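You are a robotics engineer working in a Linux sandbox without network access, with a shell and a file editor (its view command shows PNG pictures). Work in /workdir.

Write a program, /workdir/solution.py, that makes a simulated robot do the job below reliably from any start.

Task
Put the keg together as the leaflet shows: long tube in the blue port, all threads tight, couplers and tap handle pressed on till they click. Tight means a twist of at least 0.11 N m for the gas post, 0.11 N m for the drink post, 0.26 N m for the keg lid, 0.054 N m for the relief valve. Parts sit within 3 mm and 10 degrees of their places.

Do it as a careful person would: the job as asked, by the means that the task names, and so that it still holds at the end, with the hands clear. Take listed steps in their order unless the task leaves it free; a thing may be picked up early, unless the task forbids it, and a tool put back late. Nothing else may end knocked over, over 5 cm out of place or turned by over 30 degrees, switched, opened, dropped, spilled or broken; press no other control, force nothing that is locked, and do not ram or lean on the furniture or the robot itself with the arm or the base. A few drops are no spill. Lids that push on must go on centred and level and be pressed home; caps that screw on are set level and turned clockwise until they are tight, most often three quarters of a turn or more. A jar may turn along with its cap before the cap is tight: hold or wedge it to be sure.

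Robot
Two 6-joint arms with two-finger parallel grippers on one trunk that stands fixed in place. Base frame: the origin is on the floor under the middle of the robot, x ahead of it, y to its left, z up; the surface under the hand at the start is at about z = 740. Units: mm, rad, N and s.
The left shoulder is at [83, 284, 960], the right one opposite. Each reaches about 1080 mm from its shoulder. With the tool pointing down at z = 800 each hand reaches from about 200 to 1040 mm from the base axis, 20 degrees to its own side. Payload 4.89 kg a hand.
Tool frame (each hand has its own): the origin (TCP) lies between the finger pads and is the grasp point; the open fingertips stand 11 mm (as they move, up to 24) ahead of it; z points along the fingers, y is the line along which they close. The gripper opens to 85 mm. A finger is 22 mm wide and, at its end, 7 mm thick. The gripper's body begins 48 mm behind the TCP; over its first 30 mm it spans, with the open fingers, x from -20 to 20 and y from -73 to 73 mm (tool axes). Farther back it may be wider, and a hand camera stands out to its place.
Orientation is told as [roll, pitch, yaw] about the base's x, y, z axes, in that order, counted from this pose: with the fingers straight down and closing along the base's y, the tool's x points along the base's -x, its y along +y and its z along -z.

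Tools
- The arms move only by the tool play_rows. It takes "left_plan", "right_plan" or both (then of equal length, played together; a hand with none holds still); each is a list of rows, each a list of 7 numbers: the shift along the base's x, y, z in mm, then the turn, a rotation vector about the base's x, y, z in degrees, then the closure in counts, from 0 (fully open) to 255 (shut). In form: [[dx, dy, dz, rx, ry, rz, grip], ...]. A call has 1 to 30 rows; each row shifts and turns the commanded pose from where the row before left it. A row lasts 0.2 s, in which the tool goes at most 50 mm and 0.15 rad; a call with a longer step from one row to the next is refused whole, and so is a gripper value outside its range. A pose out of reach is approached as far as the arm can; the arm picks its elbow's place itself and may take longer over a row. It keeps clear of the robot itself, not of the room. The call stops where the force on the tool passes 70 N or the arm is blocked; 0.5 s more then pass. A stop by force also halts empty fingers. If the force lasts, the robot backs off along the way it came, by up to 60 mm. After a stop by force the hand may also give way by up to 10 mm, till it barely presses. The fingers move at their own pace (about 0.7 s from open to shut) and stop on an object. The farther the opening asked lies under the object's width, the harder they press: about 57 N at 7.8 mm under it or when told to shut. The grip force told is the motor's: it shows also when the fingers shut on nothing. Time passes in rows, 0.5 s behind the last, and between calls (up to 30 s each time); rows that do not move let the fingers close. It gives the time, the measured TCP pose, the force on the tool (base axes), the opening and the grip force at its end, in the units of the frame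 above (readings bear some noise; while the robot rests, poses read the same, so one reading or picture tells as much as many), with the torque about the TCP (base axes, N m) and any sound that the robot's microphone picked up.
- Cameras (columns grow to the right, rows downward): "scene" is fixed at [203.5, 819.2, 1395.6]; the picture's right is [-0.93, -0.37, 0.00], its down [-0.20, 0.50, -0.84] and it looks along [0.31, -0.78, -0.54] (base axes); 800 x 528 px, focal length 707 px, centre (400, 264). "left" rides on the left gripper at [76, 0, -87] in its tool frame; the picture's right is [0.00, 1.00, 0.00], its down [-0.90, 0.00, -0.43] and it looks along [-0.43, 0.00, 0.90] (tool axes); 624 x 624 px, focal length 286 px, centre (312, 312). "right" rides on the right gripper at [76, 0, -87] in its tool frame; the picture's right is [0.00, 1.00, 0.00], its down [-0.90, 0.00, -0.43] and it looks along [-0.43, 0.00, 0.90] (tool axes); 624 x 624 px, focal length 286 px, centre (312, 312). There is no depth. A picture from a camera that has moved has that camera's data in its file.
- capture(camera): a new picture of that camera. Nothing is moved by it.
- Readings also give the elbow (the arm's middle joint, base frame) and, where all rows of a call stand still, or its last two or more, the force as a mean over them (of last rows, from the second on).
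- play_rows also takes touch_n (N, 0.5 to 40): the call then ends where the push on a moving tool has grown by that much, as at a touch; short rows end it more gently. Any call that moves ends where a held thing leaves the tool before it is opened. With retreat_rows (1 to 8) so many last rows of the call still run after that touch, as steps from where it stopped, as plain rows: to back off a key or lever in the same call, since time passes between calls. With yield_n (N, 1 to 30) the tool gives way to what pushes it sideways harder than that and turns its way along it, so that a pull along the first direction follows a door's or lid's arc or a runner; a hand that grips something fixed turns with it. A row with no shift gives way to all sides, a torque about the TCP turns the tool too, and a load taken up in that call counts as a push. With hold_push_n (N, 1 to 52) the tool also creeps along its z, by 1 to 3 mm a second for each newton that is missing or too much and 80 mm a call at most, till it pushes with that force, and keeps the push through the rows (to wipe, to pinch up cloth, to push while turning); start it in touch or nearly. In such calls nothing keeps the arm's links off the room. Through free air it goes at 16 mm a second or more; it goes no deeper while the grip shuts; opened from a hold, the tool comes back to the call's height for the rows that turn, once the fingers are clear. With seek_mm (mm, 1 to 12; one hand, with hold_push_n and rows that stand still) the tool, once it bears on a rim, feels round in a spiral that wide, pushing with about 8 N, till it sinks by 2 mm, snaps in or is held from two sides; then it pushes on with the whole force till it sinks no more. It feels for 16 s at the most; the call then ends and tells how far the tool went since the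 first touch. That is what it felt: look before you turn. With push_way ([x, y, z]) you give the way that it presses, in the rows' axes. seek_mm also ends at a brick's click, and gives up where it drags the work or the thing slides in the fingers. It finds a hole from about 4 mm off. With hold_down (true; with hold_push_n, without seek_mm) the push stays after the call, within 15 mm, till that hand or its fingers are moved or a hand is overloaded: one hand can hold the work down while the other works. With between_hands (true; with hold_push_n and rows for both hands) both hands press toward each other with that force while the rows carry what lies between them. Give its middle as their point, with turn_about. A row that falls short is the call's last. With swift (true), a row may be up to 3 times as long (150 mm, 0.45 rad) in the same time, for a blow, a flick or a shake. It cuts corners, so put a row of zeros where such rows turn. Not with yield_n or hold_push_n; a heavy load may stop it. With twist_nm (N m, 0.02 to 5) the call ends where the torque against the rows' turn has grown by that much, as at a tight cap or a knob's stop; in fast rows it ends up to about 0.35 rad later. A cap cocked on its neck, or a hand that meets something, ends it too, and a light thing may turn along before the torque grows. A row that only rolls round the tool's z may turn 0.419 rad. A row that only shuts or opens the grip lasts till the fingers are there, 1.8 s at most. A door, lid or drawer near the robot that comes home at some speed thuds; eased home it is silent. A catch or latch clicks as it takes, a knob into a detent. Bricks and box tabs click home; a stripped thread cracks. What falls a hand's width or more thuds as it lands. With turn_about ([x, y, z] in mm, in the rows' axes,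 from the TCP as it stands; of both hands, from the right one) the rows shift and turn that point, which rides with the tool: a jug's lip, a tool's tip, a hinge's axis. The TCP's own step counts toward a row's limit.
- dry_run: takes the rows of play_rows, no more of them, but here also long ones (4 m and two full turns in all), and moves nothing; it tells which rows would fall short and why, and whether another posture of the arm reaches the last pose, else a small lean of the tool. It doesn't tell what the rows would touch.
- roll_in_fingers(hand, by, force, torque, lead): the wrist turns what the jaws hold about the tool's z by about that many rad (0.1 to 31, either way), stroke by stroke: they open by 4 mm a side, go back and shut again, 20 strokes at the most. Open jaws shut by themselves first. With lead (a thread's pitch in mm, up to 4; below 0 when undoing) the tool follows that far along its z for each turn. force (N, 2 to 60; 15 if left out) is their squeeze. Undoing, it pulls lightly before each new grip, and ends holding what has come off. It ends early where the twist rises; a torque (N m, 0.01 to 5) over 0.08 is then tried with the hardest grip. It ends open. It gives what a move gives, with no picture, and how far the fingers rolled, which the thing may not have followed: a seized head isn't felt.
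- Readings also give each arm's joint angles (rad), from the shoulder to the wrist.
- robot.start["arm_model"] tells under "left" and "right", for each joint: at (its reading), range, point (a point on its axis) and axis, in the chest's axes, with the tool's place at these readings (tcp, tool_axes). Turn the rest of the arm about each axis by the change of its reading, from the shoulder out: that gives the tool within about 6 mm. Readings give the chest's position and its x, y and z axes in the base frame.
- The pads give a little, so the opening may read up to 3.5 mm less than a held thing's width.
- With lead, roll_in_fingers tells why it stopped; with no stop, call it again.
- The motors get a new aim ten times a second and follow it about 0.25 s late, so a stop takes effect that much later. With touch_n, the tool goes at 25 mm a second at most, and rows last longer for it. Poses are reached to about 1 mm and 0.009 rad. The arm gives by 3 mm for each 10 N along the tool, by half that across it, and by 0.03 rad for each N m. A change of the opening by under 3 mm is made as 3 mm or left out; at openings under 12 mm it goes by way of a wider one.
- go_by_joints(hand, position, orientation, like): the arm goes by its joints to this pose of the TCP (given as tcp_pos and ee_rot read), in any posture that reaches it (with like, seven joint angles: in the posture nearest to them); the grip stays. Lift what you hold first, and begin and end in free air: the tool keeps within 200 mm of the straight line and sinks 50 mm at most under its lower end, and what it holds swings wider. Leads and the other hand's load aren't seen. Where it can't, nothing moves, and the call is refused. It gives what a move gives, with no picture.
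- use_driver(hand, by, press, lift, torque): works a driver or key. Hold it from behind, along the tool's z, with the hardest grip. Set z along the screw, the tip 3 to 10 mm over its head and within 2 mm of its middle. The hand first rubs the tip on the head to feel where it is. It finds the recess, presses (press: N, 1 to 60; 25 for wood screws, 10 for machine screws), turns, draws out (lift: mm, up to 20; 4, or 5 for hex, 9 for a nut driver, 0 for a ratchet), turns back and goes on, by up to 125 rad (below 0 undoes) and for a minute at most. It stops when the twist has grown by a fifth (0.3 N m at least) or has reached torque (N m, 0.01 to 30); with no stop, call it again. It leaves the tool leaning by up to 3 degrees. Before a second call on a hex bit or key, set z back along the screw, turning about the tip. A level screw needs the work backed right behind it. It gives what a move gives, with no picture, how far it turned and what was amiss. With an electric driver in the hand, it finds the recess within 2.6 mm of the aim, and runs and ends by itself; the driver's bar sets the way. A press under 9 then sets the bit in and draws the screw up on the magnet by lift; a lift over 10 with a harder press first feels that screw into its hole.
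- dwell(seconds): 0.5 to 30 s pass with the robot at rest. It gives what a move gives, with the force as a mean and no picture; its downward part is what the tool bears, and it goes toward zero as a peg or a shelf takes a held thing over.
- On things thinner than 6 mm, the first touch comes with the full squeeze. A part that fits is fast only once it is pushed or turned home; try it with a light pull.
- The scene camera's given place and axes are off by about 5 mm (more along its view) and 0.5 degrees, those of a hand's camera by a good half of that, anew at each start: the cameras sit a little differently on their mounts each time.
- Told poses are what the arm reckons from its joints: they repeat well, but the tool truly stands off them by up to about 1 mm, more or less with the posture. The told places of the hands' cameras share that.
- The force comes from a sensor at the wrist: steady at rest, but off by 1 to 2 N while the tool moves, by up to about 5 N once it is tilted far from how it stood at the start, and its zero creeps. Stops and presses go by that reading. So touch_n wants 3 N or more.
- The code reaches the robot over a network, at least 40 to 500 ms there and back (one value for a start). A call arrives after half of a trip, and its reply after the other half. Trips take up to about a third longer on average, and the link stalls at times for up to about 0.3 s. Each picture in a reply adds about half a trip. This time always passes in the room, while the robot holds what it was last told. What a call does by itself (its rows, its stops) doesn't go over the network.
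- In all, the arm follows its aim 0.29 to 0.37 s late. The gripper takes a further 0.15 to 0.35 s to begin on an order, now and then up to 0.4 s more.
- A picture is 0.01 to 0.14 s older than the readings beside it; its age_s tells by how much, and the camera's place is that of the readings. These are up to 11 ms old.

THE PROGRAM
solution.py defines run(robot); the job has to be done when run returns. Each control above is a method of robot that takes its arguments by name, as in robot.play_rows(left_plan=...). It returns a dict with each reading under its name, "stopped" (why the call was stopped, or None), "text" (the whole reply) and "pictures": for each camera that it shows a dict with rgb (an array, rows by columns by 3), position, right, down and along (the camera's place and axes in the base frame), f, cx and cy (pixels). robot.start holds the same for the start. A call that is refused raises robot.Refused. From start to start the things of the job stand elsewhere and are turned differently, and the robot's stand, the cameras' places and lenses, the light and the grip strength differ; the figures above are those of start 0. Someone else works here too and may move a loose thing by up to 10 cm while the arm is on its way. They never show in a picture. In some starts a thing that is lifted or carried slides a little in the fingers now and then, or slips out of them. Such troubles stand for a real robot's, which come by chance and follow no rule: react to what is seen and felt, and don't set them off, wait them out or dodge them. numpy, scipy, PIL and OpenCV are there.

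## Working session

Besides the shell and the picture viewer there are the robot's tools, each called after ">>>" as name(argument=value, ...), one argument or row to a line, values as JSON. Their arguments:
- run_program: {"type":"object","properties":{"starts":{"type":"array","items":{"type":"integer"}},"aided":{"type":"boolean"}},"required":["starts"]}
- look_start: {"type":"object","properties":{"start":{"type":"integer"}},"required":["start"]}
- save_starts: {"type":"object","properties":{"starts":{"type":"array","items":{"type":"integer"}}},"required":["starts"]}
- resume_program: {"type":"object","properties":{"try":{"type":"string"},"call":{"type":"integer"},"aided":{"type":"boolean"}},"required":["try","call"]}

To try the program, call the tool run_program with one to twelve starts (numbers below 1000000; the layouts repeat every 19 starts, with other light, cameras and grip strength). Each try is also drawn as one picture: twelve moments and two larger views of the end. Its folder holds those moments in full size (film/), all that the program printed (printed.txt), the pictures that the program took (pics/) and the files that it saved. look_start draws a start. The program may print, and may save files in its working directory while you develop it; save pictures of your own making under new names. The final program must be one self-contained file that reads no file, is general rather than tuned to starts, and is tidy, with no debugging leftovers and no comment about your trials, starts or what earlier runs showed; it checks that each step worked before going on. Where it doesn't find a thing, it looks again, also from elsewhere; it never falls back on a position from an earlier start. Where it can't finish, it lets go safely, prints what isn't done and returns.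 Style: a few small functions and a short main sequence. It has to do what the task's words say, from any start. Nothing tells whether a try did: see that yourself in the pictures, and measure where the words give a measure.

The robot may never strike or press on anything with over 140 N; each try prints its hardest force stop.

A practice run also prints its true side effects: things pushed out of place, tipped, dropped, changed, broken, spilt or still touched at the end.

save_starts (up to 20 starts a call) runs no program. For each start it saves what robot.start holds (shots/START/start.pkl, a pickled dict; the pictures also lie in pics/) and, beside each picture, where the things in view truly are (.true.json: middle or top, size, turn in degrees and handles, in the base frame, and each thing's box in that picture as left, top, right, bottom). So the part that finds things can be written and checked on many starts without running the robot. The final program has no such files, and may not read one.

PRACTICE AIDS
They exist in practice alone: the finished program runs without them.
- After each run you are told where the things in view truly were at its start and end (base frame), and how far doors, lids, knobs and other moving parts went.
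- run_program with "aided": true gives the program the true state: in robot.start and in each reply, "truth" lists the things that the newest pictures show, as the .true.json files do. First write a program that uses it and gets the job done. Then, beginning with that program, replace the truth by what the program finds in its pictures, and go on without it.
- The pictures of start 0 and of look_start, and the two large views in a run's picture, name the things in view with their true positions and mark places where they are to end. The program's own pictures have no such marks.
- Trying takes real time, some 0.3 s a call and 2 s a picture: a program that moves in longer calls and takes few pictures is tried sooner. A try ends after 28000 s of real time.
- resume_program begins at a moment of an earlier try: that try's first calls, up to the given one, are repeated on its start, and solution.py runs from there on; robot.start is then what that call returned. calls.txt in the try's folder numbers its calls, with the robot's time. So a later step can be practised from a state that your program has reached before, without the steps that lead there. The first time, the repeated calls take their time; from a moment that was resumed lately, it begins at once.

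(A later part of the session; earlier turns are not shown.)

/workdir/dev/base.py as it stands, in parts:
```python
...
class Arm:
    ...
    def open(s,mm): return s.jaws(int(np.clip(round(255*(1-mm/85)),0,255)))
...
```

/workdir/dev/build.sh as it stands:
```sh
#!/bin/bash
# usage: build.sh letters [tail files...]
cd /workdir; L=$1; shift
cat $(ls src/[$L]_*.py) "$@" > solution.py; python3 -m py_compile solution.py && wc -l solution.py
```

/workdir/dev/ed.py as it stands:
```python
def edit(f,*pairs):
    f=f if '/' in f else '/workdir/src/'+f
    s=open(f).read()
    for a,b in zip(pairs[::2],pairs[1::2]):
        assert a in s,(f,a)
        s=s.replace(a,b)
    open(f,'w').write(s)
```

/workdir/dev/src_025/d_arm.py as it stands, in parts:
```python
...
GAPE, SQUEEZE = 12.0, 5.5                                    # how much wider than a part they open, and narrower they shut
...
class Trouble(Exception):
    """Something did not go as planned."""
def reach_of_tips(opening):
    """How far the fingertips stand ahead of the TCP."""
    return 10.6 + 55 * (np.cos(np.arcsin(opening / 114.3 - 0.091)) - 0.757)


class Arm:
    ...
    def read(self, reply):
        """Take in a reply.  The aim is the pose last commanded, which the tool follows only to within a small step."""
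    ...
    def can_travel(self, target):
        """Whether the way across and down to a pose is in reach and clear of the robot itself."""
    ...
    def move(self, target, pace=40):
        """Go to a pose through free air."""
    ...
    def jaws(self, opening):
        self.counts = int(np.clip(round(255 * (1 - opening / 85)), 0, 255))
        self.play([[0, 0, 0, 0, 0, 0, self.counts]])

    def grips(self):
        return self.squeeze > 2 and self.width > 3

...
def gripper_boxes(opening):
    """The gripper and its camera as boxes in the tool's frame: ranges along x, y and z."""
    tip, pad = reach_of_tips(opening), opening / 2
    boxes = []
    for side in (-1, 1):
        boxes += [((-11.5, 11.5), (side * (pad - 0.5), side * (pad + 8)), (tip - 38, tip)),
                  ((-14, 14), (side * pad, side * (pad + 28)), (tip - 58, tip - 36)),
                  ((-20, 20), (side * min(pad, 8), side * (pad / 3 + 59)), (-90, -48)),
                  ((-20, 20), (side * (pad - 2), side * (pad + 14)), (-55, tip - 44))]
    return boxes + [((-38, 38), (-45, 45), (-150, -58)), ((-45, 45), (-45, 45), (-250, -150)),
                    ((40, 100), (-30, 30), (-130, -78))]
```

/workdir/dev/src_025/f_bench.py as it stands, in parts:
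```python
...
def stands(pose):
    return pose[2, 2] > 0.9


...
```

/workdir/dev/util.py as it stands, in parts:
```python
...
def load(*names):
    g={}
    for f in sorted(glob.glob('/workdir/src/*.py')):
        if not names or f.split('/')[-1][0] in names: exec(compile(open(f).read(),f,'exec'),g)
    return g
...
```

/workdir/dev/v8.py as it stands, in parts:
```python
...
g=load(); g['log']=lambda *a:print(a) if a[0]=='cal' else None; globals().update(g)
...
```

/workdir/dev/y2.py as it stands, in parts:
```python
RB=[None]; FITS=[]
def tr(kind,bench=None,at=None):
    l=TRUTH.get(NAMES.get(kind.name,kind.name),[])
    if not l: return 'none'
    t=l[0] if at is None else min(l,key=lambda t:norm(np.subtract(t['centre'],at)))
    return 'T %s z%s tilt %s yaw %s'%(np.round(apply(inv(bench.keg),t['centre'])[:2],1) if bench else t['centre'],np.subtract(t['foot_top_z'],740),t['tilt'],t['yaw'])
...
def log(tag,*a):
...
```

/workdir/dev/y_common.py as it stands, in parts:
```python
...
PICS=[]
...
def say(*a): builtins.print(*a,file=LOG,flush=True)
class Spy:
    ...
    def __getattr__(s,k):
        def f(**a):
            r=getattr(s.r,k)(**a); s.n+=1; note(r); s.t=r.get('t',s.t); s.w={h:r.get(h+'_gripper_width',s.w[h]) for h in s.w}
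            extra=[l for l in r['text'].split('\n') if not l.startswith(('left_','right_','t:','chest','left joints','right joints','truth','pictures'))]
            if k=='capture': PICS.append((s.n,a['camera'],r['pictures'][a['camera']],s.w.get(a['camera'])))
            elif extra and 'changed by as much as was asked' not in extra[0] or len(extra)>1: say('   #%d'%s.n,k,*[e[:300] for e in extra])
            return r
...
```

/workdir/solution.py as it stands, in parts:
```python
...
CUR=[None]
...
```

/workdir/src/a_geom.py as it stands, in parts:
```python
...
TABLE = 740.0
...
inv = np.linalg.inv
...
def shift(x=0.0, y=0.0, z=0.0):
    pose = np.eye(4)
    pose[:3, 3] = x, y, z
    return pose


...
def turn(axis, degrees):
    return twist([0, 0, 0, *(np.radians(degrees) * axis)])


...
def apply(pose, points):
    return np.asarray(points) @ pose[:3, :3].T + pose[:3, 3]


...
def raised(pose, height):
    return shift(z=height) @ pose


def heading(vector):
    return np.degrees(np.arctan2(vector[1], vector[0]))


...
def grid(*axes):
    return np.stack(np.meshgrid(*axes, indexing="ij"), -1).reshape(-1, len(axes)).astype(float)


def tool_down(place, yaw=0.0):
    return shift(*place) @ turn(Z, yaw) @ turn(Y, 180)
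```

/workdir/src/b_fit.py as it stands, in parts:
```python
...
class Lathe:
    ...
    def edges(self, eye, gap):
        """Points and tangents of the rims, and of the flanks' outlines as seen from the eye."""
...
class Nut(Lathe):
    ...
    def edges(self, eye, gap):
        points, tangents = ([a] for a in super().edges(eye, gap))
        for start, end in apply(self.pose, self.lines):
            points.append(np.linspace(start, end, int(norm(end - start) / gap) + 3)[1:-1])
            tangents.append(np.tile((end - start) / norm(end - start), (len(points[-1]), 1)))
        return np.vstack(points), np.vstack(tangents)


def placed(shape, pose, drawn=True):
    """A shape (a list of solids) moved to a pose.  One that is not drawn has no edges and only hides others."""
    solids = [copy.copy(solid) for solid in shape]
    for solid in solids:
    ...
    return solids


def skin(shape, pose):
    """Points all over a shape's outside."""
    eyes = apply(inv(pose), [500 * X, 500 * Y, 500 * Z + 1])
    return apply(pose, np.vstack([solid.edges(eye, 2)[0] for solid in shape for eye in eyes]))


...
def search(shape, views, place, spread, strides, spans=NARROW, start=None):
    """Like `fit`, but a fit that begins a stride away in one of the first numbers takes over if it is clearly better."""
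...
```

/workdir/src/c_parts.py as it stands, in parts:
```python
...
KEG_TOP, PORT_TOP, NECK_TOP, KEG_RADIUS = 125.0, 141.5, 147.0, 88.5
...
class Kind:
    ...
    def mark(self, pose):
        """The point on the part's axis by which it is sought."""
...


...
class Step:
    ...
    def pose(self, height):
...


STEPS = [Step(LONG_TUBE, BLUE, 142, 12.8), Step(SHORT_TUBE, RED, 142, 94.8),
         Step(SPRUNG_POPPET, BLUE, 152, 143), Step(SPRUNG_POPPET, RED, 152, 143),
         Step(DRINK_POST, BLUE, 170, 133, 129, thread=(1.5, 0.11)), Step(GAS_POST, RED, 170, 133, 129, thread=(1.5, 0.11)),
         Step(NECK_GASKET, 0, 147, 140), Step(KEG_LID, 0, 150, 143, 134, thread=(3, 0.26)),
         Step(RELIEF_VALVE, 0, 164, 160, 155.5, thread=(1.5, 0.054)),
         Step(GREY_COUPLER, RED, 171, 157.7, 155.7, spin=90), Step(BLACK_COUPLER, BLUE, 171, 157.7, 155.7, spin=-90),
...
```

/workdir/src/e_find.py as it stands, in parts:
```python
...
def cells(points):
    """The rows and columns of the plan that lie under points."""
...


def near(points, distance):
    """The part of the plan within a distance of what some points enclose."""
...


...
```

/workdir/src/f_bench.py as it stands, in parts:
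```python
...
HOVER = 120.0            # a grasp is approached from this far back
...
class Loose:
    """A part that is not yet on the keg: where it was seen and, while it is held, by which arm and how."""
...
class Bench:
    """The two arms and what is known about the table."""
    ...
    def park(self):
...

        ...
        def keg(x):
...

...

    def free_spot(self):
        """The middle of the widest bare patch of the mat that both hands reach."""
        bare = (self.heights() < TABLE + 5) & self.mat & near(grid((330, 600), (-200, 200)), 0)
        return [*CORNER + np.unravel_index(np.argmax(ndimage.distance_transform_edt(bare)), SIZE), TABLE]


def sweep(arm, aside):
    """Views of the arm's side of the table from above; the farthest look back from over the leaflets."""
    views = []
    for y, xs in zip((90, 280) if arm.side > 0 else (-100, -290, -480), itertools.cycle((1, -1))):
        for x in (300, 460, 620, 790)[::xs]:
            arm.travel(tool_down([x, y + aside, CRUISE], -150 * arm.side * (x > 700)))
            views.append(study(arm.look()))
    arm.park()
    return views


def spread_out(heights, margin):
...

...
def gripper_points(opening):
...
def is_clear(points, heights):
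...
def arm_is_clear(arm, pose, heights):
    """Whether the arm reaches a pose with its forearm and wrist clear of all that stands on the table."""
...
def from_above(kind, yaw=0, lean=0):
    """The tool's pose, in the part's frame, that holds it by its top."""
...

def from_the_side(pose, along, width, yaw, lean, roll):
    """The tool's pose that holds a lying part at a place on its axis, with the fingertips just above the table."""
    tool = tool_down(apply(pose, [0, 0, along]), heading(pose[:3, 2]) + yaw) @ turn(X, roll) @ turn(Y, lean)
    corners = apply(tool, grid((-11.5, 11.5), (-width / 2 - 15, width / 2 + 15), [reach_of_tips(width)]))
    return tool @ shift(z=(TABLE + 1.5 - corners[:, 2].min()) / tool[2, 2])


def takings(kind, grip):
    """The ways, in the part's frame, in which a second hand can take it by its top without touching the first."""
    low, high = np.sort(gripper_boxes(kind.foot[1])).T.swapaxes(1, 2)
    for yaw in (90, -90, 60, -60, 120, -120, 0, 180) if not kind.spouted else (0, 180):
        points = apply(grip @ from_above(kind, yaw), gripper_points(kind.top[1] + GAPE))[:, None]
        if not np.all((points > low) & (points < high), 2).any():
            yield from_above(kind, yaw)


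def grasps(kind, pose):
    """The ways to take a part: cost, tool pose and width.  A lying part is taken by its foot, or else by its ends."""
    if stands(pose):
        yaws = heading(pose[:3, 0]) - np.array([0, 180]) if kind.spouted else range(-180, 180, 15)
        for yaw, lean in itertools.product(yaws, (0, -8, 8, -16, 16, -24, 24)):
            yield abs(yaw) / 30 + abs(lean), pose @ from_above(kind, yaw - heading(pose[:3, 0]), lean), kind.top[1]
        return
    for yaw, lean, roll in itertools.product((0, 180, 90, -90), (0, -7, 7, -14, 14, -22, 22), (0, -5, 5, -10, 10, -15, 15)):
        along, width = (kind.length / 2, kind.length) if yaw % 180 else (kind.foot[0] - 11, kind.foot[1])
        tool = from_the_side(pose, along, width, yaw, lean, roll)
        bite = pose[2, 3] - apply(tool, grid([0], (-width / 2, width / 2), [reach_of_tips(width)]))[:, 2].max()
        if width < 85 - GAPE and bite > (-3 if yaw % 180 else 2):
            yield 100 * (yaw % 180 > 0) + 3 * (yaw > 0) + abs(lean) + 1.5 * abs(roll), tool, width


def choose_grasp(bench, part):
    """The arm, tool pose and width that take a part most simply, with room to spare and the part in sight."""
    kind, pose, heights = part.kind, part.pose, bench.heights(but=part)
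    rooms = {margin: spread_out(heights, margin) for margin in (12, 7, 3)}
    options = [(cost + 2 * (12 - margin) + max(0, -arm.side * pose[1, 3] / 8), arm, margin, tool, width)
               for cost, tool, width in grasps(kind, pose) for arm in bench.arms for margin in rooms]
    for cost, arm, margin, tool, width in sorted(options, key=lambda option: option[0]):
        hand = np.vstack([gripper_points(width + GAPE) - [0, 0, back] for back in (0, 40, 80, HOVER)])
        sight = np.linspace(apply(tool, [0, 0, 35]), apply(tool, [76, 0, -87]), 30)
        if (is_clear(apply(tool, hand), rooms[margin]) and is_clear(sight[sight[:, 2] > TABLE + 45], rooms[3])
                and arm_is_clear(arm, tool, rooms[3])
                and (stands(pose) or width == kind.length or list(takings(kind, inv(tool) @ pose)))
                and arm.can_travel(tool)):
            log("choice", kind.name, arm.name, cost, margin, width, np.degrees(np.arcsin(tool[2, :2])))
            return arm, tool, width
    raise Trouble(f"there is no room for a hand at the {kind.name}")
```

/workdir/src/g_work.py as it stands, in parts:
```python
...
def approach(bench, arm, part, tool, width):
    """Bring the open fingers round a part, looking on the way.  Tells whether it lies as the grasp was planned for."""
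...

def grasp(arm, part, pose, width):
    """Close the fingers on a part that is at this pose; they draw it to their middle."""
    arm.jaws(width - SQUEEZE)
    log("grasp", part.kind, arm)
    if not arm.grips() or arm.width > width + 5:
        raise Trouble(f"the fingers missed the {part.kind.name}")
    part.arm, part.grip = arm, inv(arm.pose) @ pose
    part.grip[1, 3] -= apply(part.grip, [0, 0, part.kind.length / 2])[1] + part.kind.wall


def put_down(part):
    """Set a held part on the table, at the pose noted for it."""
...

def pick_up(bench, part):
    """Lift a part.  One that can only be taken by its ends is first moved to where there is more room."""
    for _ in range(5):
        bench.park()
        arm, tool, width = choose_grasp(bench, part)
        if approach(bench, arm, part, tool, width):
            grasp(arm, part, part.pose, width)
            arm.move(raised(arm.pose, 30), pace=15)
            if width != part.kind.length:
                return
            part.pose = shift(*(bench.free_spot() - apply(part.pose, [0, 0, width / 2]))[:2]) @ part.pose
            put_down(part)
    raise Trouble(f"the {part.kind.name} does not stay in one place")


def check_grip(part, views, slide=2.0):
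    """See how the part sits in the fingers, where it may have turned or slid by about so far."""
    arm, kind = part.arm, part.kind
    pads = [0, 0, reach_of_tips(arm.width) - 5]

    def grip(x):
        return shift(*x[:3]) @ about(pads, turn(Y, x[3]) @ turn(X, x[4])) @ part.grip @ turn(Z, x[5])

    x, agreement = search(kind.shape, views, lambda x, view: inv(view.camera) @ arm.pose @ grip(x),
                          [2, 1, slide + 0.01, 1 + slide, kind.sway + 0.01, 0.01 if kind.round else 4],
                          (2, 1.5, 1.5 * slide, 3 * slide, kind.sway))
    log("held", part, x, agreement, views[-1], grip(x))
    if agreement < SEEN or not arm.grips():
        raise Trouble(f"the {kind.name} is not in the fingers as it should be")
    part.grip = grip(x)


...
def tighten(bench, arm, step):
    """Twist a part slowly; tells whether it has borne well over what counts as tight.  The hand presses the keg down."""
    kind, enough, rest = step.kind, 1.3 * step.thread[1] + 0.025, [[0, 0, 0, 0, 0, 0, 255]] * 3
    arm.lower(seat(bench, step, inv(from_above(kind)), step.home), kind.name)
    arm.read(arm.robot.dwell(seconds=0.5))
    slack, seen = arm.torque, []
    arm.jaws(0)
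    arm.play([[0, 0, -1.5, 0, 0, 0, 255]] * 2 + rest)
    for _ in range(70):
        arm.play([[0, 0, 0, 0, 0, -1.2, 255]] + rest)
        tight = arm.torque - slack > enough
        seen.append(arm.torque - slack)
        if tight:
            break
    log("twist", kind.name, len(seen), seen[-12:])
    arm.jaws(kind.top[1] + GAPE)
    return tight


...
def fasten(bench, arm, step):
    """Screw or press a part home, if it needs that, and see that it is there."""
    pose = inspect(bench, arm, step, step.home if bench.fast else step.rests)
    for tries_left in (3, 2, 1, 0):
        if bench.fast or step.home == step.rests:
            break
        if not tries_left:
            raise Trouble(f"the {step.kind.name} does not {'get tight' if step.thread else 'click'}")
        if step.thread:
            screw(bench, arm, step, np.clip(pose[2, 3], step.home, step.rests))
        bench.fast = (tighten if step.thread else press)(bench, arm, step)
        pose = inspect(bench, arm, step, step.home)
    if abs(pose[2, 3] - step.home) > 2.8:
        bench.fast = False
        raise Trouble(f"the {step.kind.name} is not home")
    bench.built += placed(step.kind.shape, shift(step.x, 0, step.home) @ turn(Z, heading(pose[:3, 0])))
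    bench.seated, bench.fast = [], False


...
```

```bash
cd /workdir/dev; cat > /tmp/e.py <<'EOF'
from ed import edit
edit('b_fit.py','''    eyes = apply(inv(pose), [500 * X, 500 * Y, 500 * Z + 1])
    return apply(pose, np.vstack([solid.edges(eye, 2)[0] for solid in shape for eye in eyes]))''',
'''    eyes = 900 * np.array([X, Y, X + Y, X - Y])
    return apply(pose, np.vstack([solid.edges(eye, 2)[0] for solid in shape for eye in apply(solid.pose, eyes)]))''')
edit('d_arm.py','((-38, 38), (-45, 45), (-150, -58))','((-38, 38), (-45, 45), (-150, -76))')
s=open('/workdir/src/f_bench.py').read()
a=s.index('    def free_spot'); b=s.index('def sweep')
s=s[:a]+'''    def free_spot(self, outline=np.zeros((1, 3))):
        """The place in reach of both hands at which points set round it have most bare mat about them."""
        bare = (self.heights() < TABLE + 5) & self.mat & ~near(self.keg[:3, 3], KEG_RADIUS + 20)
        spots, room = grid(range(310, 620, 10), range(-220, 230, 10), [TABLE]), ndimage.distance_transform_edt(bare)
        return max(spots, key=lambda spot: room[cells(spot + outline)].min())


'''+s[b:]
a=s.index('def from_the_side'); b=s.index('def takings')
s=s[:a]+'''def grounded(tool, width):
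    """A tool's pose moved along the fingers till their tips are just above the table."""
    corners = apply(tool, grid((-11.5, 11.5), (-width / 2 - 15, width / 2 + 15), [reach_of_tips(width)]))
    return tool @ shift(z=(TABLE + 1.5 - corners[:, 2].min()) / tool[2, 2])


def tilted(place, yaw, lean, roll):
    return tool_down(place, yaw) @ turn(X, roll) @ turn(Y, lean)


def both_ways(*sizes):
    return [0, *sizes, *(-size for size in sizes)]


'''+s[b:]
a=s.index('def grasps')
s=s[:a]+'''def grasps(kind, pose):
    """The proper ways to take a part, each as cost, tool pose and width.  A lying part is taken by its foot."""
    if stands(pose):
        yaws = heading(pose[:3, 0]) - np.array([0, 180]) if kind.spouted else range(-180, 180, 15)
        for yaw, lean in itertools.product(yaws, both_ways(8, 16, 24)):
            yield abs(yaw) / 30 + abs(lean), pose @ from_above(kind, yaw - heading(pose[:3, 0]), lean), kind.top[1]
        return
    place, width = apply(pose, [0, 0, kind.foot[0] - 11]), kind.foot[1]
    for yaw, lean, roll in itertools.product((0, 180), both_ways(7, 14, 22), both_ways(5, 10, 15)):
        tool = grounded(tilted(place, heading(pose[:3, 2]) + yaw, lean, roll), width)
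        tips = apply(tool, grid([0], (-width / 2, width / 2), [reach_of_tips(width)]))
        if tips[:, 2].max() < place[2] - 2 and any(True for _ in takings(kind, inv(tool) @ pose)):
            yield yaw / 60 + abs(lean) + 1.5 * abs(roll), tool, width


def pinches(kind, pose):
    """Makeshift ways to take a part, at any place and slant, that are good enough to move it."""
    points, middle = skin(kind.shape, pose), kind.length / 2
    if points[:, 2].max() > TABLE + 60:
        return
    alongs = [8] if stands(pose) else middle + np.array(both_ways(*range(8, int(middle), 16)))
    yaws = range(0, 360, 30 if kind.length < 60 else 180)
    for along, yaw, lean, roll in itertools.product(alongs, yaws, both_ways(8, 16, 24, 32), both_ways(10, 20)):
        tool = tilted(apply(pose, [0, 0, along]), heading(pose[:3, 0 if stands(pose) else 2]) + yaw, lean, roll)
        x, y, _ = apply(inv(tool), points).T
        low, high = np.sort(y[abs(x) < 14])[[0, -1]]
        if high - low < 85 - GAPE:
            tool = grounded(tool @ shift(y=(low + high) / 2), high - low)
            x, y, z = apply(inv(tool), points).T
            bitten = y[(abs(x) < 10) & (z < reach_of_tips(high - low) - 2)]
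            if len(bitten) and np.ptp(bitten) > 0.9 * (high - low):
                yield 40 * (yaw % 90 > 0) + abs(along - middle) / 2 + abs(lean) + 1.5 * abs(roll), tool, high - low


def choose(bench, part, ways):
    """Of some ways to take a part, the simplest with room to spare and the part in sight: arm, tool pose and width."""
    heights = bench.heights(but=part)
    rooms, options = {margin: spread_out(heights, margin) for margin in (12, 7, 3)}, []
    for cost, tool, width in ways(part.kind, part.pose):
        hand = apply(tool, np.vstack([gripper_points(round(width + GAPE)) - [0, 0, back] for back in (0, 40, 80, HOVER)]))
        sight = np.linspace(apply(tool, [0, 0, 35]), apply(tool, [76, 0, -87]), 30)
        if is_clear(hand, rooms[3]) and is_clear(sight[sight[:, 2] > TABLE + 45], rooms[3]):
            cost -= 2 * max(margin for margin in rooms if is_clear(hand, rooms[margin]))
            options += [(cost + max(0, -arm.side * tool[1, 3] / 8), arm, tool, width) for arm in bench.arms]
    for cost, arm, tool, width in sorted(options, key=lambda option: option[0]):
        if arm_is_clear(arm, tool, rooms[3]) and arm.can_travel(tool):
            log("choice", part.kind.name, ways.__name__, arm.name, cost + 24, width, np.degrees(np.arcsin(tool[2, :2])))
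            return arm, tool, width
    return None
'''
open('/workdir/src/f_bench.py','w').write(s)
edit('g_work.py',
'''def grasp(arm, part, pose, width):
    """Close the fingers on a part that is at this pose; they draw it to their middle."""
    arm.jaws(width - SQUEEZE)
''','''def grasp(arm, part, pose, width, squeeze=SQUEEZE):
    """Close the fingers on a part that is at this pose; they draw it to their middle."""
    arm.jaws(width - squeeze)
''',
'''    part.grip[1, 3] -= apply(part.grip, [0, 0, part.kind.length / 2])[1] + part.kind.wall
''','''    if squeeze == SQUEEZE:
        part.grip[1, 3] -= apply(part.grip, [0, 0, part.kind.length / 2])[1] + part.kind.wall
''')
s=open('/workdir/src/g_work.py').read()
a=s.index('def pick_up'); b=s.index('def check_grip')
s=s[:a]+'''def make_room(bench, part):
    """Move a part that cannot be taken properly to where there is more room."""
    choice = choose(bench, part, pinches)
    if choice is None:
        raise Trouble(f"there is no room for a hand at the {part.kind.name}")
    arm, tool, width = choice
    if approach(bench, arm, part, tool, width):
        grasp(arm, part, part.pose, width, squeeze=width)
        arm.move(arm.pose @ shift(z=-30), pace=15)
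        middle = apply(part.pose, [0, 0, part.kind.length / 2])
        part.pose = shift(*(bench.free_spot(skin(part.kind.shape, part.pose) - middle) - middle)[:2]) @ part.pose
        put_down(part)


def pick_up(bench, part):
    """Lift a part off the table."""
    for _ in range(5):
        bench.park()
        choice = choose(bench, part, grasps)
        if choice is None:
            make_room(bench, part)
            continue
        arm, tool, width = choice
        if approach(bench, arm, part, tool, width):
            grasp(arm, part, part.pose, width)
            return arm.move(raised(arm.pose, 30), pace=15)
    raise Trouble(f"the {part.kind.name} does not stay in one place")


'''+s[b:]
open('/workdir/src/g_work.py','w').write(s)
EOF
PYTHONPATH=. python3 /tmp/e.py
cat > v10.py <<'EOF'
import sys; sys.argv=['x']
from v8 import *
g['log']=lambda *a:print('   ',*[np.round(x,1) if not isinstance(x,str) else x for x in a])
Arm.can_travel=lambda *a:True
K={s.kind.name:s.kind for s in STEPS}
def bench(f):
    b=Bench(Rb); b.keg,b.mat,b.ground,L,first=pickle.load(open(f,'rb')); b.loose=[Loose(K[n],p) for n,p in L]
    for s in STEPS[:first]: b.built+=placed(s.kind.shape,s.pose(s.home))
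    return b,first
if __name__=='__main__':
  for f in sorted(glob.glob('/tmp/bench_*')):
    b,first=bench(f); part=[p for p in b.loose if p.kind is STEPS[first].kind][-1]; print(f,part.kind.name,b.free_spot(),b.free_spot(skin(part.kind.shape,part.pose)-part.kind.mark(part.pose)))
    for w in (grasps,pinches):
        t=time.time(); c=choose(b,part,w); print('   ',w.__name__,c is not None,'%.1fs'%(time.time()-t), c and (apply(inv(part.pose),c[1][:3,3]).round(), round(heading(c[1][:3,0])-heading(part.pose[:3,2]))%180))
EOF
python3 v10.py
```

```text
/tmp/bench_027_start10_1.pkl long tube [ 360. -180.  740.] [ 360. -210.  740.]
    grasps False 0.2s None
    choice long tube pinches left 62.0 8.0 [-32.   0.]
    pinches True 0.5s (array([-24.,  -0.,  15.]), 0)
/tmp/bench_027_start11_1.pkl long tube [ 610. -140.  740.] [ 610. -190.  740.]
    grasps False 0.2s None
    choice long tube pinches left 45.5 8.0 [-8.  0.]
    pinches True 0.4s (array([-22.,  -0.,  11.]), 0)
/tmp/bench_027_start9_3.pkl poppet [ 610. -200.  740.] [ 610. -200.  740.]
    grasps False 0.1s None
    choice poppet pinches left 16.0 27.5 [-16.   0.]
    pinches True 0.4s (array([-23.,   7.,  14.]), 90)
/tmp/bench_027_start9_5.pkl poppet [ 610. -200.  740.] [ 610. -210.  740.]
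    grasps False 0.1s None
    pinches False 0.4s None
/tmp/bench_027_start9_6.pkl drink post [ 610. -200.  740.] [ 600. -210.  740.]
    choice drink post grasps left 37.0 22 [-16.  -0.]
    grasps True 0.4s (array([ 6., -1., 38.]), 138)
    choice drink post pinches left 40.5 26.8 [-16.   0.]
    pinches True 0.8s (array([ 5.,  0., 27.]), 144)
/tmp/bench_027_start9_7.pkl gas post [ 610. -200.  740.] [ 590. -200.  740.]
    grasps False 0.5s None
    choice gas post pinches left 64.0 25.2 [-15.  20.]
    pinches True 1.7s (array([-24.,  -9.,  12.]), 174)
```

```bash
cd /workdir/dev; cat > /tmp/e.py <<'EOF'
from ed import edit
edit('g_work.py',
'''def grasp(arm, part, pose, width, squeeze=SQUEEZE):''','''def grasp(arm, part, pose, width):''','width - squeeze','width - SQUEEZE',
'''    if squeeze == SQUEEZE:
        part.grip''','''    part.grip''',
'''        grasp(arm, part, part.pose, width, squeeze=width)
''','''        arm.jaws(0)
        log("grasp", part.kind, arm)
        if not arm.grips():
            raise Trouble(f"the fingers missed the {part.kind.name}")
        part.arm, part.grip = arm, inv(arm.pose) @ part.pose
''')
edit('f_bench.py','''            bitten = y[(abs(x) < 10) & (z < reach_of_tips(high - low) - 2)]
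            if len(bitten) and np.ptp(bitten) > 0.9 * (high - low):
                yield 40 * (yaw % 90 > 0) + abs(along - middle) / 2 + abs(lean) + 1.5 * abs(roll), tool, high - low
''','''            bite = reach_of_tips(high - low) - max(z[(abs(x) < 10) & (abs(y - end) < 1.5)].min(initial=99) for end in (y_low, y_high))
            if bite > 0.5:
                cost = 40 * (yaw % 90 > 0) + 15 * max(0, 3 - bite) + abs(along - middle) / 2 + abs(lean) + 1.5 * abs(roll)
                yield cost, tool, high - low
''')
s=open('/workdir/src/f_bench.py').read()
a=s.index('        x, y, _ = apply(inv(tool), points).T'); b=s.index('def choose')
s=s[:a]+'''        x, y, _ = apply(inv(tool), points).T
        width = np.ptp(y[abs(x) < 14])
        if width < 85 - GAPE:
            tool = grounded(tool @ shift(y=y[abs(x) < 14].min() + width / 2), width)
            x, y, z = apply(inv(tool), points).T
            bite = reach_of_tips(width) - max(z[(abs(x) < 10) & (side * y > width / 2 - 1)].min(initial=99) for side in (-1, 1))
            if bite > 0.5:
                cost = 40 * (yaw % 90 > 0) + 15 * max(0, 3 - bite) + abs(along - middle) / 2 + abs(lean) + 1.5 * abs(roll)
                yield cost, tool, width


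'''+s[b:]
open('/workdir/src/f_bench.py','w').write(s)
edit('g_work.py','''        bench.fast = False
        raise Trouble(f"the {step.kind.name} is not home")''','''        bench.seated, bench.fast = [], False
        raise Trouble(f"the {step.kind.name} is not home")''')
EOF
PYTHONPATH=. python3 /tmp/e.py; python3 v10.py
```

```text
/tmp/bench_027_start10_1.pkl long tube [ 360. -180.  740.] [ 360. -210.  740.]
    grasps False 0.1s None
    choice long tube pinches left 72.6 8.0 [-32.   0.]
    pinches True 0.5s (array([-24.,  -0.,  15.]), 0)
/tmp/bench_027_start11_1.pkl long tube [ 610. -140.  740.] [ 610. -190.  740.]
    grasps False 0.1s None
    choice long tube pinches left 53.2 8.0 [32.  0.]
    pinches True 0.8s (array([-23.,  -0.,  32.]), 0)
/tmp/bench_027_start9_3.pkl poppet [ 610. -200.  740.] [ 610. -200.  740.]
    grasps False 0.1s None
    choice poppet pinches left 30.4 27.5 [-16.   0.]
    pinches True 0.4s (array([-23.,   7.,  14.]), 90)
/tmp/bench_027_start9_5.pkl poppet [ 610. -200.  740.] [ 610. -210.  740.]
    grasps False 0.1s None
    choice poppet pinches left 49.0 27.5 [-16.   0.]
    pinches True 0.4s (array([-23.,   7.,  14.]), 90)
/tmp/bench_027_start9_6.pkl drink post [ 610. -200.  740.] [ 600. -210.  740.]
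    choice drink post grasps left 37.0 22 [-16.  -0.]
    grasps True 0.4s (array([ 6., -1., 38.]), 138)
    choice drink post pinches left 40.5 26.8 [-16.   0.]
    pinches True 0.3s (array([ 5.,  0., 27.]), 144)
/tmp/bench_027_start9_7.pkl gas post [ 610. -200.  740.] [ 590. -200.  740.]
    grasps False 0.3s None
    choice gas post pinches left 66.0 46.9 [-16.   0.]
    pinches True 1.0s (array([-14.,  -3.,  17.]), 60)
```

```bash
cd /workdir/dev; python3 - <<'EOF'
from ed import edit
edit('/workdir/dev/y_common.py',"PICS.append((s.n,a['camera'],r['pictures'][a['camera']],s.w.get(a['camera'])))","PICS.append((s.n,a['camera'],None,s.w.get(a['camera'])))")
EOF
cat > z_drop.py <<'EOF'

ATTEMPTS=10
import os
_pick=pick_up; RNG=np.random.default_rng(int.from_bytes(os.urandom(4),'little')); TODROP=[STEPS[i] for i in RNG.choice(12,5,replace=False)]
_bring=bring; CUR=[None]
def bring(bench,step):
    CUR[0]=step
    return _bring(bench,step)
def pick_up(bench,part):
    _pick(bench,part)
    if CUR[0] not in TODROP: return
    TODROP.remove(CUR[0])
    a=part.arm; h=RNG.uniform(30,200)
    a.move(raised(a.pose,h-30)); a.jaws(a.width+5); RB[0].dwell(seconds=2); RB[0].capture(camera='scene'); PICS.pop()
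    say('DROP',part.kind.name,round(h),np.round(a.pose[:2,3]),tr(part.kind,None,a.pose[:3,3]))
    raise Trouble('dropped')
EOF
./build.sh a-g dev/y_common.py dev/y2.py dev/z_drop.py
```

```text
1351 solution.py
```

>>> run_program(
  starts=[12,13,14,15],
  aided=true,
)

```text
start 12: the program ran to its end; ended at 3730 s after 1957 calls; force stops 0; side effects: none; picture: runs/028_start12/film.png
truly, at the start (base frame, mm): small keg middle [477.0, 23.0, 813.0], turned -87.0 degrees; short gas tube middle [347.0, -1.0, 769.0], turned -101.0 degrees; sprung poppet middle [274.0, -169.0, 753.0], turned -3.0 degrees; long dip tube middle [523.0, 150.0, 813.0], turned -90.0 degrees; sprung poppet middle [455.0, 239.0, 753.0], turned -170.0 degrees; neck gasket middle [368.0, -117.0, 745.0], turned 102.0 degrees; gas post middle [610.0, 119.0, 751.0], turned 107.0 degrees; gas coupler middle [499.0, -178.0, 753.0], turned 1.0 degrees; drink post middle [291.0, -48.0, 751.0], turned 176.0 degrees; tap coupler middle [607.0, -131.0, 750.0], turned -131.0 degrees; keg lid middle [398.0, -197.0, 755.0], turned 8.0 degrees; relief valve middle [628.0, -15.0, 750.0], turned -79.0 degrees; tap handle middle [290.0, 23.0, 750.0], turned 116.0 degrees; end panel middle [500.0, -336.0, 844.0], turned -90.0 degrees; end panel middle [500.0, -372.0, 844.0], turned -90.0 degrees; keg leaflet middle [766.0, 9.0, 873.0], turned -91.0 degrees
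truly, at the end (base frame, mm): small keg middle [478.0, 25.0, 813.0], turned -87.0 degrees; sprung poppet middle [475.0, 87.0, 897.0], turned -12.0 degrees; sprung poppet middle [481.0, -36.0, 897.0], turned -170.0 degrees; gas post middle [475.0, 87.0, 890.0], turned 161.0 degrees; gas coupler middle [499.0, -178.0, 753.0], turned 1.0 degrees; drink post middle [482.0, -36.0, 890.0], turned 39.0 degrees; tap coupler middle [607.0, -131.0, 750.0], turned -131.0 degrees; keg lid middle [478.0, 25.0, 889.0], turned 8.0 degrees; relief valve middle [629.0, -9.0, 750.0], turned 3.0 degrees; tap handle middle [290.0, 23.0, 750.0], turned 116.0 degrees; small flask middle [330.0, 595.0, 781.0], turned -90.0 degrees; flask funnel middle [330.0, 510.0, 768.0], turned -90.0 degrees; end panel middle [500.0, -372.0, 844.0], turned -90.0 degrees; side slat middle [440.0, -444.0, 771.0], turned 0.0 degrees; carrier base middle [445.0, -605.0, 746.0], turned -90.0 degrees; carrying handle middle [326.0, -605.0, 761.0], turned 0.0 degrees
Trouble: dropped
Trouble: dropped
Trouble: dropped
Trouble: the gas post is not where it was seen
Trouble: the other hand cannot take the gas post
Trouble: the gasket is not where it was seen
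Trouble: dropped
Trouble: the relief valve is not where it was seen
Trouble: the relief valve is not where it was seen
Trouble: the relief valve is not where it was seen
Not done: relief valve, gas coupler, tap coupler, tap handle

start 13: the program ran to its end; ended at 2732 s after 1582 calls; force stops 0; side effects: none; picture: runs/028_start13/film.png
truly, at the start (base frame, mm): small keg middle [433.0, 59.0, 813.0], turned -83.0 degrees; short gas tube middle [467.0, 258.0, 769.0], turned 32.0 degrees; sprung poppet middle [513.0, 286.0, 753.0], turned -126.0 degrees; long dip tube middle [632.0, 200.0, 813.0], turned -90.0 degrees; sprung poppet middle [553.0, 32.0, 753.0], turned 124.0 degrees; neck gasket middle [666.0, -113.0, 745.0], turned -84.0 degrees; gas post middle [569.0, 302.0, 751.0], turned -111.0 degrees; gas coupler middle [586.0, 89.0, 753.0], turned -71.0 degrees; drink post middle [690.0, 130.0, 751.0], turned 67.0 degrees; tap coupler middle [615.0, -17.0, 750.0], turned -24.0 degrees; keg lid middle [458.0, -167.0, 755.0], turned 10.0 degrees; relief valve middle [587.0, -197.0, 750.0], turned 172.0 degrees; tap handle middle [710.0, -5.0, 750.0], turned 61.0 degrees; enamel tray middle [610.0, 505.0, 750.0], turned -90.0 degrees; end panel middle [600.0, -286.0, 844.0], turned -90.0 degrees; wooden lid middle [430.0, 395.0, 754.0], turned -90.0 degrees
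truly, at the end (base frame, mm): small keg middle [433.0, 59.0, 813.0], turned -83.0 degrees; short gas tube middle [426.0, 120.0, 863.0], turned 33.0 degrees; sprung poppet middle [440.0, -3.0, 897.0], turned -127.0 degrees; sprung poppet middle [426.0, 120.0, 897.0], turned -74.0 degrees; neck gasket middle [666.0, -113.0, 745.0], turned -84.0 degrees; gas post middle [625.0, 476.0, 755.0], turned -68.0 degrees; gas coupler middle [586.0, 89.0, 753.0], turned -71.0 degrees; drink post middle [440.0, -3.0, 890.0], turned -83.0 degrees; tap coupler middle [613.0, -20.0, 750.0], turned -31.0 degrees; keg lid middle [458.0, -167.0, 755.0], turned 10.0 degrees; relief valve middle [587.0, -197.0, 750.0], turned 172.0 degrees; tap handle middle [710.0, -5.0, 750.0], turned 61.0 degrees; flask funnel middle [430.0, 560.0, 768.0], turned -90.0 degrees; carrying handle middle [426.0, -555.0, 761.0], turned 0.0 degrees; small flask middle [430.0, 645.0, 781.0], turned -90.0 degrees; handle rest middle [425.0, -555.0, 749.0], turned -90.0 degrees
Trouble: dropped
Trouble: dropped
Trouble: dropped
Trouble: the gas post is not where it was seen
Trouble: the gas post does not sit in its place
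Trouble: the gas post does not sit in its place
Trouble: the gas post does not sit in its place
Trouble: the gas post does not sit in its place
Trouble: the gas post does not sit in its place
Trouble: the gas post does not sit in its place
Not done: gas post, gasket, lid, relief valve, gas coupler, tap coupler, tap handle

start 14: the program ran to its end; ended at 2166 s after 1236 calls; force stops 0; side effects: none; picture: runs/028_start14/film.png
truly, at the start (base frame, mm): small keg middle [441.0, -11.0, 813.0], turned -87.0 degrees; short gas tube middle [548.0, 242.0, 769.0], turned -48.0 degrees; sprung poppet middle [314.0, -6.0, 753.0], turned 75.0 degrees; long dip tube middle [505.0, 147.0, 813.0], turned -102.0 degrees; sprung poppet middle [583.0, 231.0, 753.0], turned 91.0 degrees; neck gasket middle [577.0, -136.0, 745.0], turned 96.0 degrees; gas post middle [481.0, 249.0, 751.0], turned 16.0 degrees; gas coupler middle [460.0, -159.0, 753.0], turned 156.0 degrees; drink post middle [574.0, 157.0, 751.0], turned -14.0 degrees; tap coupler middle [484.0, -269.0, 750.0], turned -63.0 degrees; keg lid middle [291.0, -80.0, 755.0], turned -147.0 degrees; relief valve middle [651.0, -225.0, 750.0], turned 52.0 degrees; tap handle middle [396.0, -220.0, 750.0], turned -72.0 degrees; end panel middle [500.0, -336.0, 844.0], turned -90.0 degrees; end panel middle [500.0, -372.0, 844.0], turned -90.0 degrees; tube rack middle [434.0, 162.0, 757.0], turned -102.0 degrees
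truly, at the end (base frame, mm): small keg middle [441.0, -11.0, 813.0], turned -87.0 degrees; short gas tube middle [437.0, 51.0, 863.0], turned -48.0 degrees; sprung poppet middle [314.0, -9.0, 745.0], turned 0.0 degrees; long dip tube middle [444.0, -73.0, 822.0], turned -103.0 degrees; sprung poppet middle [443.0, -72.0, 897.0], turned 91.0 degrees; neck gasket middle [577.0, -136.0, 745.0], turned 96.0 degrees; gas post middle [481.0, 249.0, 751.0], turned 16.0 degrees; gas coupler middle [460.0, -159.0, 753.0], turned 156.0 degrees; drink post middle [574.0, 157.0, 751.0], turned -14.0 degrees; tap coupler middle [484.0, -269.0, 750.0], turned -63.0 degrees; keg lid middle [291.0, -80.0, 755.0], turned -147.0 degrees; relief valve middle [651.0, -225.0, 750.0], turned 52.0 degrees; tap handle middle [396.0, -220.0, 750.0], turned -72.0 degrees; end panel middle [500.0, -372.0, 844.0], turned -90.0 degrees; side slat middle [440.0, -444.0, 771.0], turned 0.0 degrees; carrier base middle [445.0, -605.0, 746.0], turned -90.0 degrees
Trouble: dropped
Trouble: the poppet is not where it was seen
Trouble: there is no room for a hand at the poppet
Trouble: the poppet is not where it was seen
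Trouble: there is no room for a hand at the poppet
Trouble: there is no room for a hand at the poppet
Trouble: there is no room for a hand at the poppet
Trouble: there is no room for a hand at the poppet
Trouble: there is no room for a hand at the poppet
Trouble: there is no room for a hand at the poppet
Not done: poppet, drink post, gas post, gasket, lid, relief valve, gas coupler, tap coupler, tap handle

start 15: the program ran to its end; ended at 4312 s after 2417 calls; force stops 0; side effects: none; picture: runs/028_start15/film.png
truly, at the start (base frame, mm): small keg middle [568.0, 8.0, 813.0], turned -92.0 degrees; short gas tube middle [437.0, 131.0, 769.0], turned -138.0 degrees; sprung poppet middle [365.0, -66.0, 753.0], turned 74.0 degrees; long dip tube middle [675.0, 167.0, 813.0], turned -82.0 degrees; sprung poppet middle [438.0, 170.0, 753.0], turned 161.0 degrees; neck gasket middle [422.0, 48.0, 745.0], turned -177.0 degrees; gas post middle [396.0, 216.0, 751.0], turned -43.0 degrees; gas coupler middle [402.0, -269.0, 753.0], turned -18.0 degrees; drink post middle [727.0, 64.0, 751.0], turned -100.0 degrees; tap coupler middle [579.0, -151.0, 750.0], turned -132.0 degrees; keg lid middle [403.0, -146.0, 755.0], turned -46.0 degrees; relief valve middle [482.0, -222.0, 750.0], turned -77.0 degrees; tap handle middle [692.0, -117.0, 750.0], turned 98.0 degrees; end panel middle [600.0, -336.0, 844.0], turned -90.0 degrees; end panel middle [600.0, -372.0, 844.0], turned -90.0 degrees; tube rack middle [603.0, 157.0, 757.0], turned -82.0 degrees
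truly, at the end (base frame, mm): small keg middle [569.0, 11.0, 813.0], turned -93.0 degrees; sprung poppet middle [572.0, 73.0, 897.0], turned 75.0 degrees; sprung poppet middle [566.0, -51.0, 897.0], turned -170.0 degrees; gas post middle [572.0, 73.0, 890.0], turned 98.0 degrees; gas coupler middle [579.0, 73.0, 918.0], turned -88.0 degrees; drink post middle [566.0, -51.0, 890.0], turned -133.0 degrees; tap coupler middle [584.0, -153.0, 750.0], turned -132.0 degrees; keg lid middle [569.0, 11.0, 889.0], turned -51.0 degrees; relief valve middle [569.0, 11.0, 908.0], turned -174.0 degrees; tap handle middle [692.0, -117.0, 750.0], turned 98.0 degrees; small flask middle [430.0, 595.0, 781.0], turned -90.0 degrees; carrying handle middle [426.0, -605.0, 761.0], turned 0.0 degrees; handle rest middle [425.0, -605.0, 749.0], turned -90.0 degrees; side slat middle [540.0, -444.0, 771.0], turned 0.0 degrees; carrier base middle [545.0, -605.0, 746.0], turned -90.0 degrees; side slat middle [540.0, -408.0, 771.0], turned 0.0 degrees
Trouble: the left arm was stopped: stopped in row 3 (left hand): the held thing left the tool; the commanded pose is now the measured one
Trouble: the long tube does not go into its place
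Trouble: dropped
Trouble: dropped
Trouble: dropped
Trouble: the fingers met something at the relief valve
Trouble: there is no room for a hand at the relief valve
Trouble: there is no room for a hand at the relief valve
Trouble: dropped
Trouble: the right arm was stopped: stopped in row 2 (right hand): the held thing left the tool; the commanded pose is now the measured one
Not done: tap coupler, tap handle
```

```bash
cd /workdir; cat > dev/why.py <<'EOF'
import sys,re
run=sys.argv[1]; B=int(sys.argv[2]) if len(sys.argv)>2 else 4
L=[l.rstrip() for l in open(f'/workdir/runs/{run}/log.txt') if 'dry_run' not in l and ' cal ' not in l]
last=-1; kind=''
for i,l in enumerate(L):
    if ' trouble ' in l:
        m=re.search('(long tube|short tube|poppet|drink post|gas post|gasket|lid|relief valve|gas coupler|tap coupler|tap handle)',l); kind=m.group(1) if m else kind
        seg=[x for x in L[last+1:i+1] if ' found ' not in x or ' found '+kind in x]
        f=[x for x in seg if ' found ' in x]
        if 'dropped' in l: print(*[x[:150] for x in seg if 'DROP' in x],sep='\n')
        else: print(*[x[:150] for x in (f if len(seg)>B+1 else [])+seg[-B-1:]],sep='\n')
        last=i
EOF
for s in 12 13 14 15; do echo == $s; python3 dev/why.py 028_start$s 3 | head -48; done
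```

```text
== 12
DROP poppet 56 [ 274. -169.] T [277.0, -131.0, 745.0] z[-1. 10.] tilt 90 yaw -6.0
DROP drink post 59 [313. -48.] T [328.0, -18.0, 751.0] z[-7. 30.] tilt 93 yaw 112.0
DROP gas post 145 [617.  99.] T [652.0, -61.0, 751.0] z[-7. 30.] tilt 93 yaw 145.0
#821 t1475 found gas post [(0.046, 1), (0.018, 366), (0.017, 15)]
   #855 play_rows hardest press of base, trunk or arm so far: 80 N stops so far: 1
#856 t1563 rival 0.263 0.156
#856 t1563 pre gas post 0.26 [ 5.56 -4.08 -0.35]
#856 t1563 trouble the gas post is not where it was seen
#952 t1729 found gas post [(0.021, 1), (0.017, 15), (0.017, 373)]
   #972 play_rows hardest press of base, trunk or arm so far: 80 N stops so far: 1
   #973 play_rows hardest press of base, trunk or arm so far: 80 N stops so far: 1
#974 t1792 held gas post [ 0.03 -1.3   0.94  1.28 -0.    1.37] 0.46 [-1.14 -1.33  0.99] tilt 46.3 T [600.0, 223.0, 1069.0] z[302. 356.] tilt 45 yaw 15
#974 t1792 trouble the other hand cannot take the gas post
#1095 t1995 found gasket [(0.093, 1)]
#1197 t2259 pre gasket 0.61 [-1.51 -0.37  0.13]
   #1198 play_rows hardest press of base, trunk or arm so far: 80 N stops so far: 1
#1199 t2261 pre gasket 0.09 [61.34  1.33  0.14]
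#1199 t2261 trouble the gasket is not where it was seen
DROP lid 122 [ 400. -197.] T [396.0, -181.0, 755.0] z[ 0. 30.] tilt 0 yaw 13.0
#1461 t2733 found relief valve [(0.062, 5), (0.038, 4)]
   #1709 play_rows hardest press of base, trunk or arm so far: 80 N stops so far: 1
#1710 t3253 rival 0.245 0.244
#1710 t3253 pre relief valve 0.25 [ 3.07 -2.98 -0.01]
#1710 t3253 trouble the relief valve is not where it was seen
#1822 t3444 found relief valve [(0.044, 3), (0.017, 2), (0.012, 315)]
   #1828 play_rows hardest press of base, trunk or arm so far: 80 N stops so far: 1
   #1829 play_rows hardest press of base, trunk or arm so far: 80 N stops so far: 1
#1830 t3487 pre relief valve 0.23 [ 0.36 -3.89 -2.25]
#1830 t3487 trouble the relief valve is not where it was seen
#1939 t3671 found relief valve [(0.017, 6), (0.013, 315)]
   #1951 play_rows hardest press of base, trunk or arm so far: 80 N stops so far: 1
#1952 t3720 rival 0.242 0.14
#1952 t3720 pre relief valve 0.24 [ 3.41 -2.05 -0.05]
#1952 t3720 trouble the relief valve is not where it was seen
== 13
DROP poppet 107 [559.  36.] T [440.0, -3.0, 897.0] z[143. 170.] tilt 0 yaw -127.0
DROP drink post 164 [682. 115.] T [634.0, 61.0, 751.0] z[-1. 24.] tilt 93 yaw -124.0
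DROP gas post 138 [575. 320.] T [625.0, 476.0, 755.0] z[-3. 34.] tilt 93 yaw -68.0
#841 t1409 found gas post [(0.02, 494)]
#848 t1444 choice gas post grasps right 0.0 27 [-0.  0.]
#856 t1457 rival 0.223 0.179
#856 t1457 pre gas post 0.22 [-82.17 486.75   3.86]
#856 t1457 trouble the gas post is not where it was seen
#974 t1629 found gas post []
#983 t1670 keg [0.62 2.3  0.26] 0.40
#983 t1670 inspect gas post [ -0.15   0.52   2.11  -0.05   0.39 -11.64] 0.16 T [-390.7  239.8] z[-3. 34.] tilt 93 yaw -68.0
#983 t1670 trouble the gas post does not sit in its place
#1085 t1828 found gas post []
#1093 t1869 keg [0.43 2.26 0.28] 0.40
#1093 t1869 inspect gas post [-0.37  0.65  1.52 -0.07 -0.12 -9.35] 0.16 T [-390.5  240.2] z[-3. 34.] tilt 93 yaw -68.0
#1093 t1869 trouble the gas post does not sit in its place
#1200 t2037 found gas post []
#1207 t2077 keg [0.36 2.04 0.33] 0.39
#1207 t2077 inspect gas post [-0.26  0.4   2.26  0.31  0.13 -7.33] 0.15 T [-390.7  240.4] z[-3. 34.] tilt 93 yaw -68.0
#1207 t2077 trouble the gas post does not sit in its place
#1328 t2256 found gas post []
#1335 t2296 keg [0.29 2.27 0.23] 0.40
#1335 t2296 inspect gas post [ -0.14   0.45   2.11   0.09   0.15 -11.4 ] 0.15 T [-390.7  239.8] z[-3. 34.] tilt 93 yaw -68.0
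#1335 t2296 trouble the gas post does not sit in its place
#1456 t2474 found gas post []
#1462 t2513 keg [0.25 2.06 0.17] 0.41
#1462 t2513 inspect gas post [ -0.33   0.52   1.67  -0.33  -0.16 -12.54] 0.15 T [-390.9  239.6] z[-3. 34.] tilt 93 yaw -68.0
#1462 t2513 trouble the gas post does not sit in its place
#1569 t2679 found gas post []
#1578 t2721 keg [0.22 2.22 0.22] 0.41
#1578 t2721 inspect gas post [ -0.36   0.46   1.9    0.13   0.26 -10.77] 0.15 T [-390.8  239.8] z[-3. 34.] tilt 93 yaw -68.0
#1578 t2721 trouble the gas post does not sit in its place
== 14
DROP poppet 90 [310.  -5.] T [314.0, -9.0, 745.0] z[ 0. 10.] tilt 90 yaw 0.0
#392 t616 found poppet [(0.03, 5), (0.021, 179), (0.02, 309)]
#393 t616 choice poppet pinches right 18.0 27.5 [-8.  0.]
#399 t656 rival 0.261 0.204
#399 t656 pre poppet 0.26 [ 0.25 -1.6   0.69]
#399 t656 trouble the poppet is not where it was seen
#501 t818 found poppet [(0.021, 181), (0.02, 265), (0.019, 273)]
#501 t818 trouble there is no room for a hand at the poppet
#601 t1001 found poppet [(0.023, 276), (0.022, 178), (0.021, 308)]
#602 t1001 choice poppet pinches right 74.085 8.6 [-32.   0.]
#607 t1041 rival 0.159 0.157
#607 t1041 pre poppet 0.16 [-74.15 216.72 152.69]
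#607 t1041 trouble the poppet is not where it was seen
#709 t1205 found poppet [(0.022, 180), (0.021, 310), (0.018, 263)]
#709 t1205 trouble there is no room for a hand at the poppet
#809 t1389 found poppet [(0.023, 271), (0.022, 178), (0.02, 264)]
#809 t1389 trouble there is no room for a hand at the poppet
#913 t1577 found poppet [(0.023, 177), (0.019, 305), (0.018, 313)]
#913 t1577 trouble there is no room for a hand at the poppet
#1016 t1769 found poppet [(0.02, 179), (0.02, 306), (0.02, 312)]
#1016 t1769 trouble there is no room for a hand at the poppet
#1123 t1963 found poppet [(0.024, 271), (0.024, 178), (0.02, 439)]
#1123 t1963 trouble there is no room for a hand at the poppet
#1236 t2165 found poppet [(0.022, 177), (0.019, 264), (0.017, 314)]
#1236 t2165 trouble there is no room for a hand at the poppet
== 15
#113 t177 found lid [(0.123, 2)]
#113 t177 found gas coupler [(0.107, 5), (0.088, 8), (0.055, 232)]
#113 t177 found tap coupler [(0.148, 12), (0.113, 27)]
#113 t177 found gas post [(0.08, 2), (0.02, 450), (0.015, 368)]
#113 t177 found tap handle [(0.176, 3), (0.017, 316), (0.016, 251)]
#113 t177 found drink post [(0.051, 4)]
#113 t177 found relief valve [(0.082, 5), (0.014, 375)]
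#113 t177 found long tube [(0.051, 1), (0.018, 256)]
#113 t177 found short tube [(0.137, 1)]
#113 t177 found gasket [(0.06, 3)]
#113 t177 found poppet [(0.068, 1), (0.048, 3)]
#126 t225 pre long tube 0.41 [ 1.41  0.42 -0.38]
#127 t226 grasp long tube left w 14.3 gf 26.6 lean 0
   #129 play_rows stopped in row 3 (left hand): the held thing left the tool; the commanded pose is now the measured one
#129 t229 trouble the left arm was stopped: stopped in row 3 (left hand): the held thing left the tool; the commanded pose is now the measured one
#227 t390 found long tube [(0.056, 16), (0.039, 35), (0.023, 357)]
#383 t624 down long tube [  0.96  -0.77 110.34]
#386 t627 down long tube [ -2.03  -0.93 110.34]
#388 t629 down long tube [  1.41   0.41 110.14]
#388 t629 trouble the long tube does not go into its place
DROP poppet 111 [437. 169.] T [450.0, 240.0, 745.0] z[-1. 10.] tilt 90 yaw 169.0
DROP drink post 150 [730.  81.] T [775.0, 259.0, 751.0] z[-7. 30.] tilt 93 yaw -18.0
DROP relief valve 127 [ 482. -206.] T [554.0, -88.0, 750.0] z[-2. 22.] tilt 90 yaw -136.0
#1667 t2932 found relief valve [(0.067, 4), (0.049, 5), (0.015, 242)]
#1698 t3009 pre relief valve 0.49 [-4.03  2.31 -0.15]
#1700 t3011 rival 0.483 0.478
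#1700 t3011 pre relief valve 0.48 [-3.77  2.07 -0.24]
#1701 t3014 trouble the fingers met something at the relief valve
#1816 t3193 found relief valve [(0.077, 4), (0.042, 5), (0.016, 231)]
#1816 t3193 trouble there is no room for a hand at the relief valve
#1929 t3402 found relief valve [(0.068, 5), (0.036, 5)]
#1929 t3402 trouble there is no room for a hand at the relief valve
DROP gas coupler 98 [ 386. -280.] T [377.0, -337.0, 762.0] z[ 0. 44.] tilt 0 yaw -103.0
#2411 t4299 pre tap coupler 0.53 [-10.02   0.08  -3.68]
#2412 t4301 grasp tap coupler right w 30.1 gf 23.1 lean 0
   #2413 play_rows stopped in row 2 (right hand): the held thing left the tool; the commanded pose is now the measured one
#2413 t4302 trouble the right arm was stopped: stopped in row 2 (right hand): the held thing left the tool; the commanded pose is now the measured one
```

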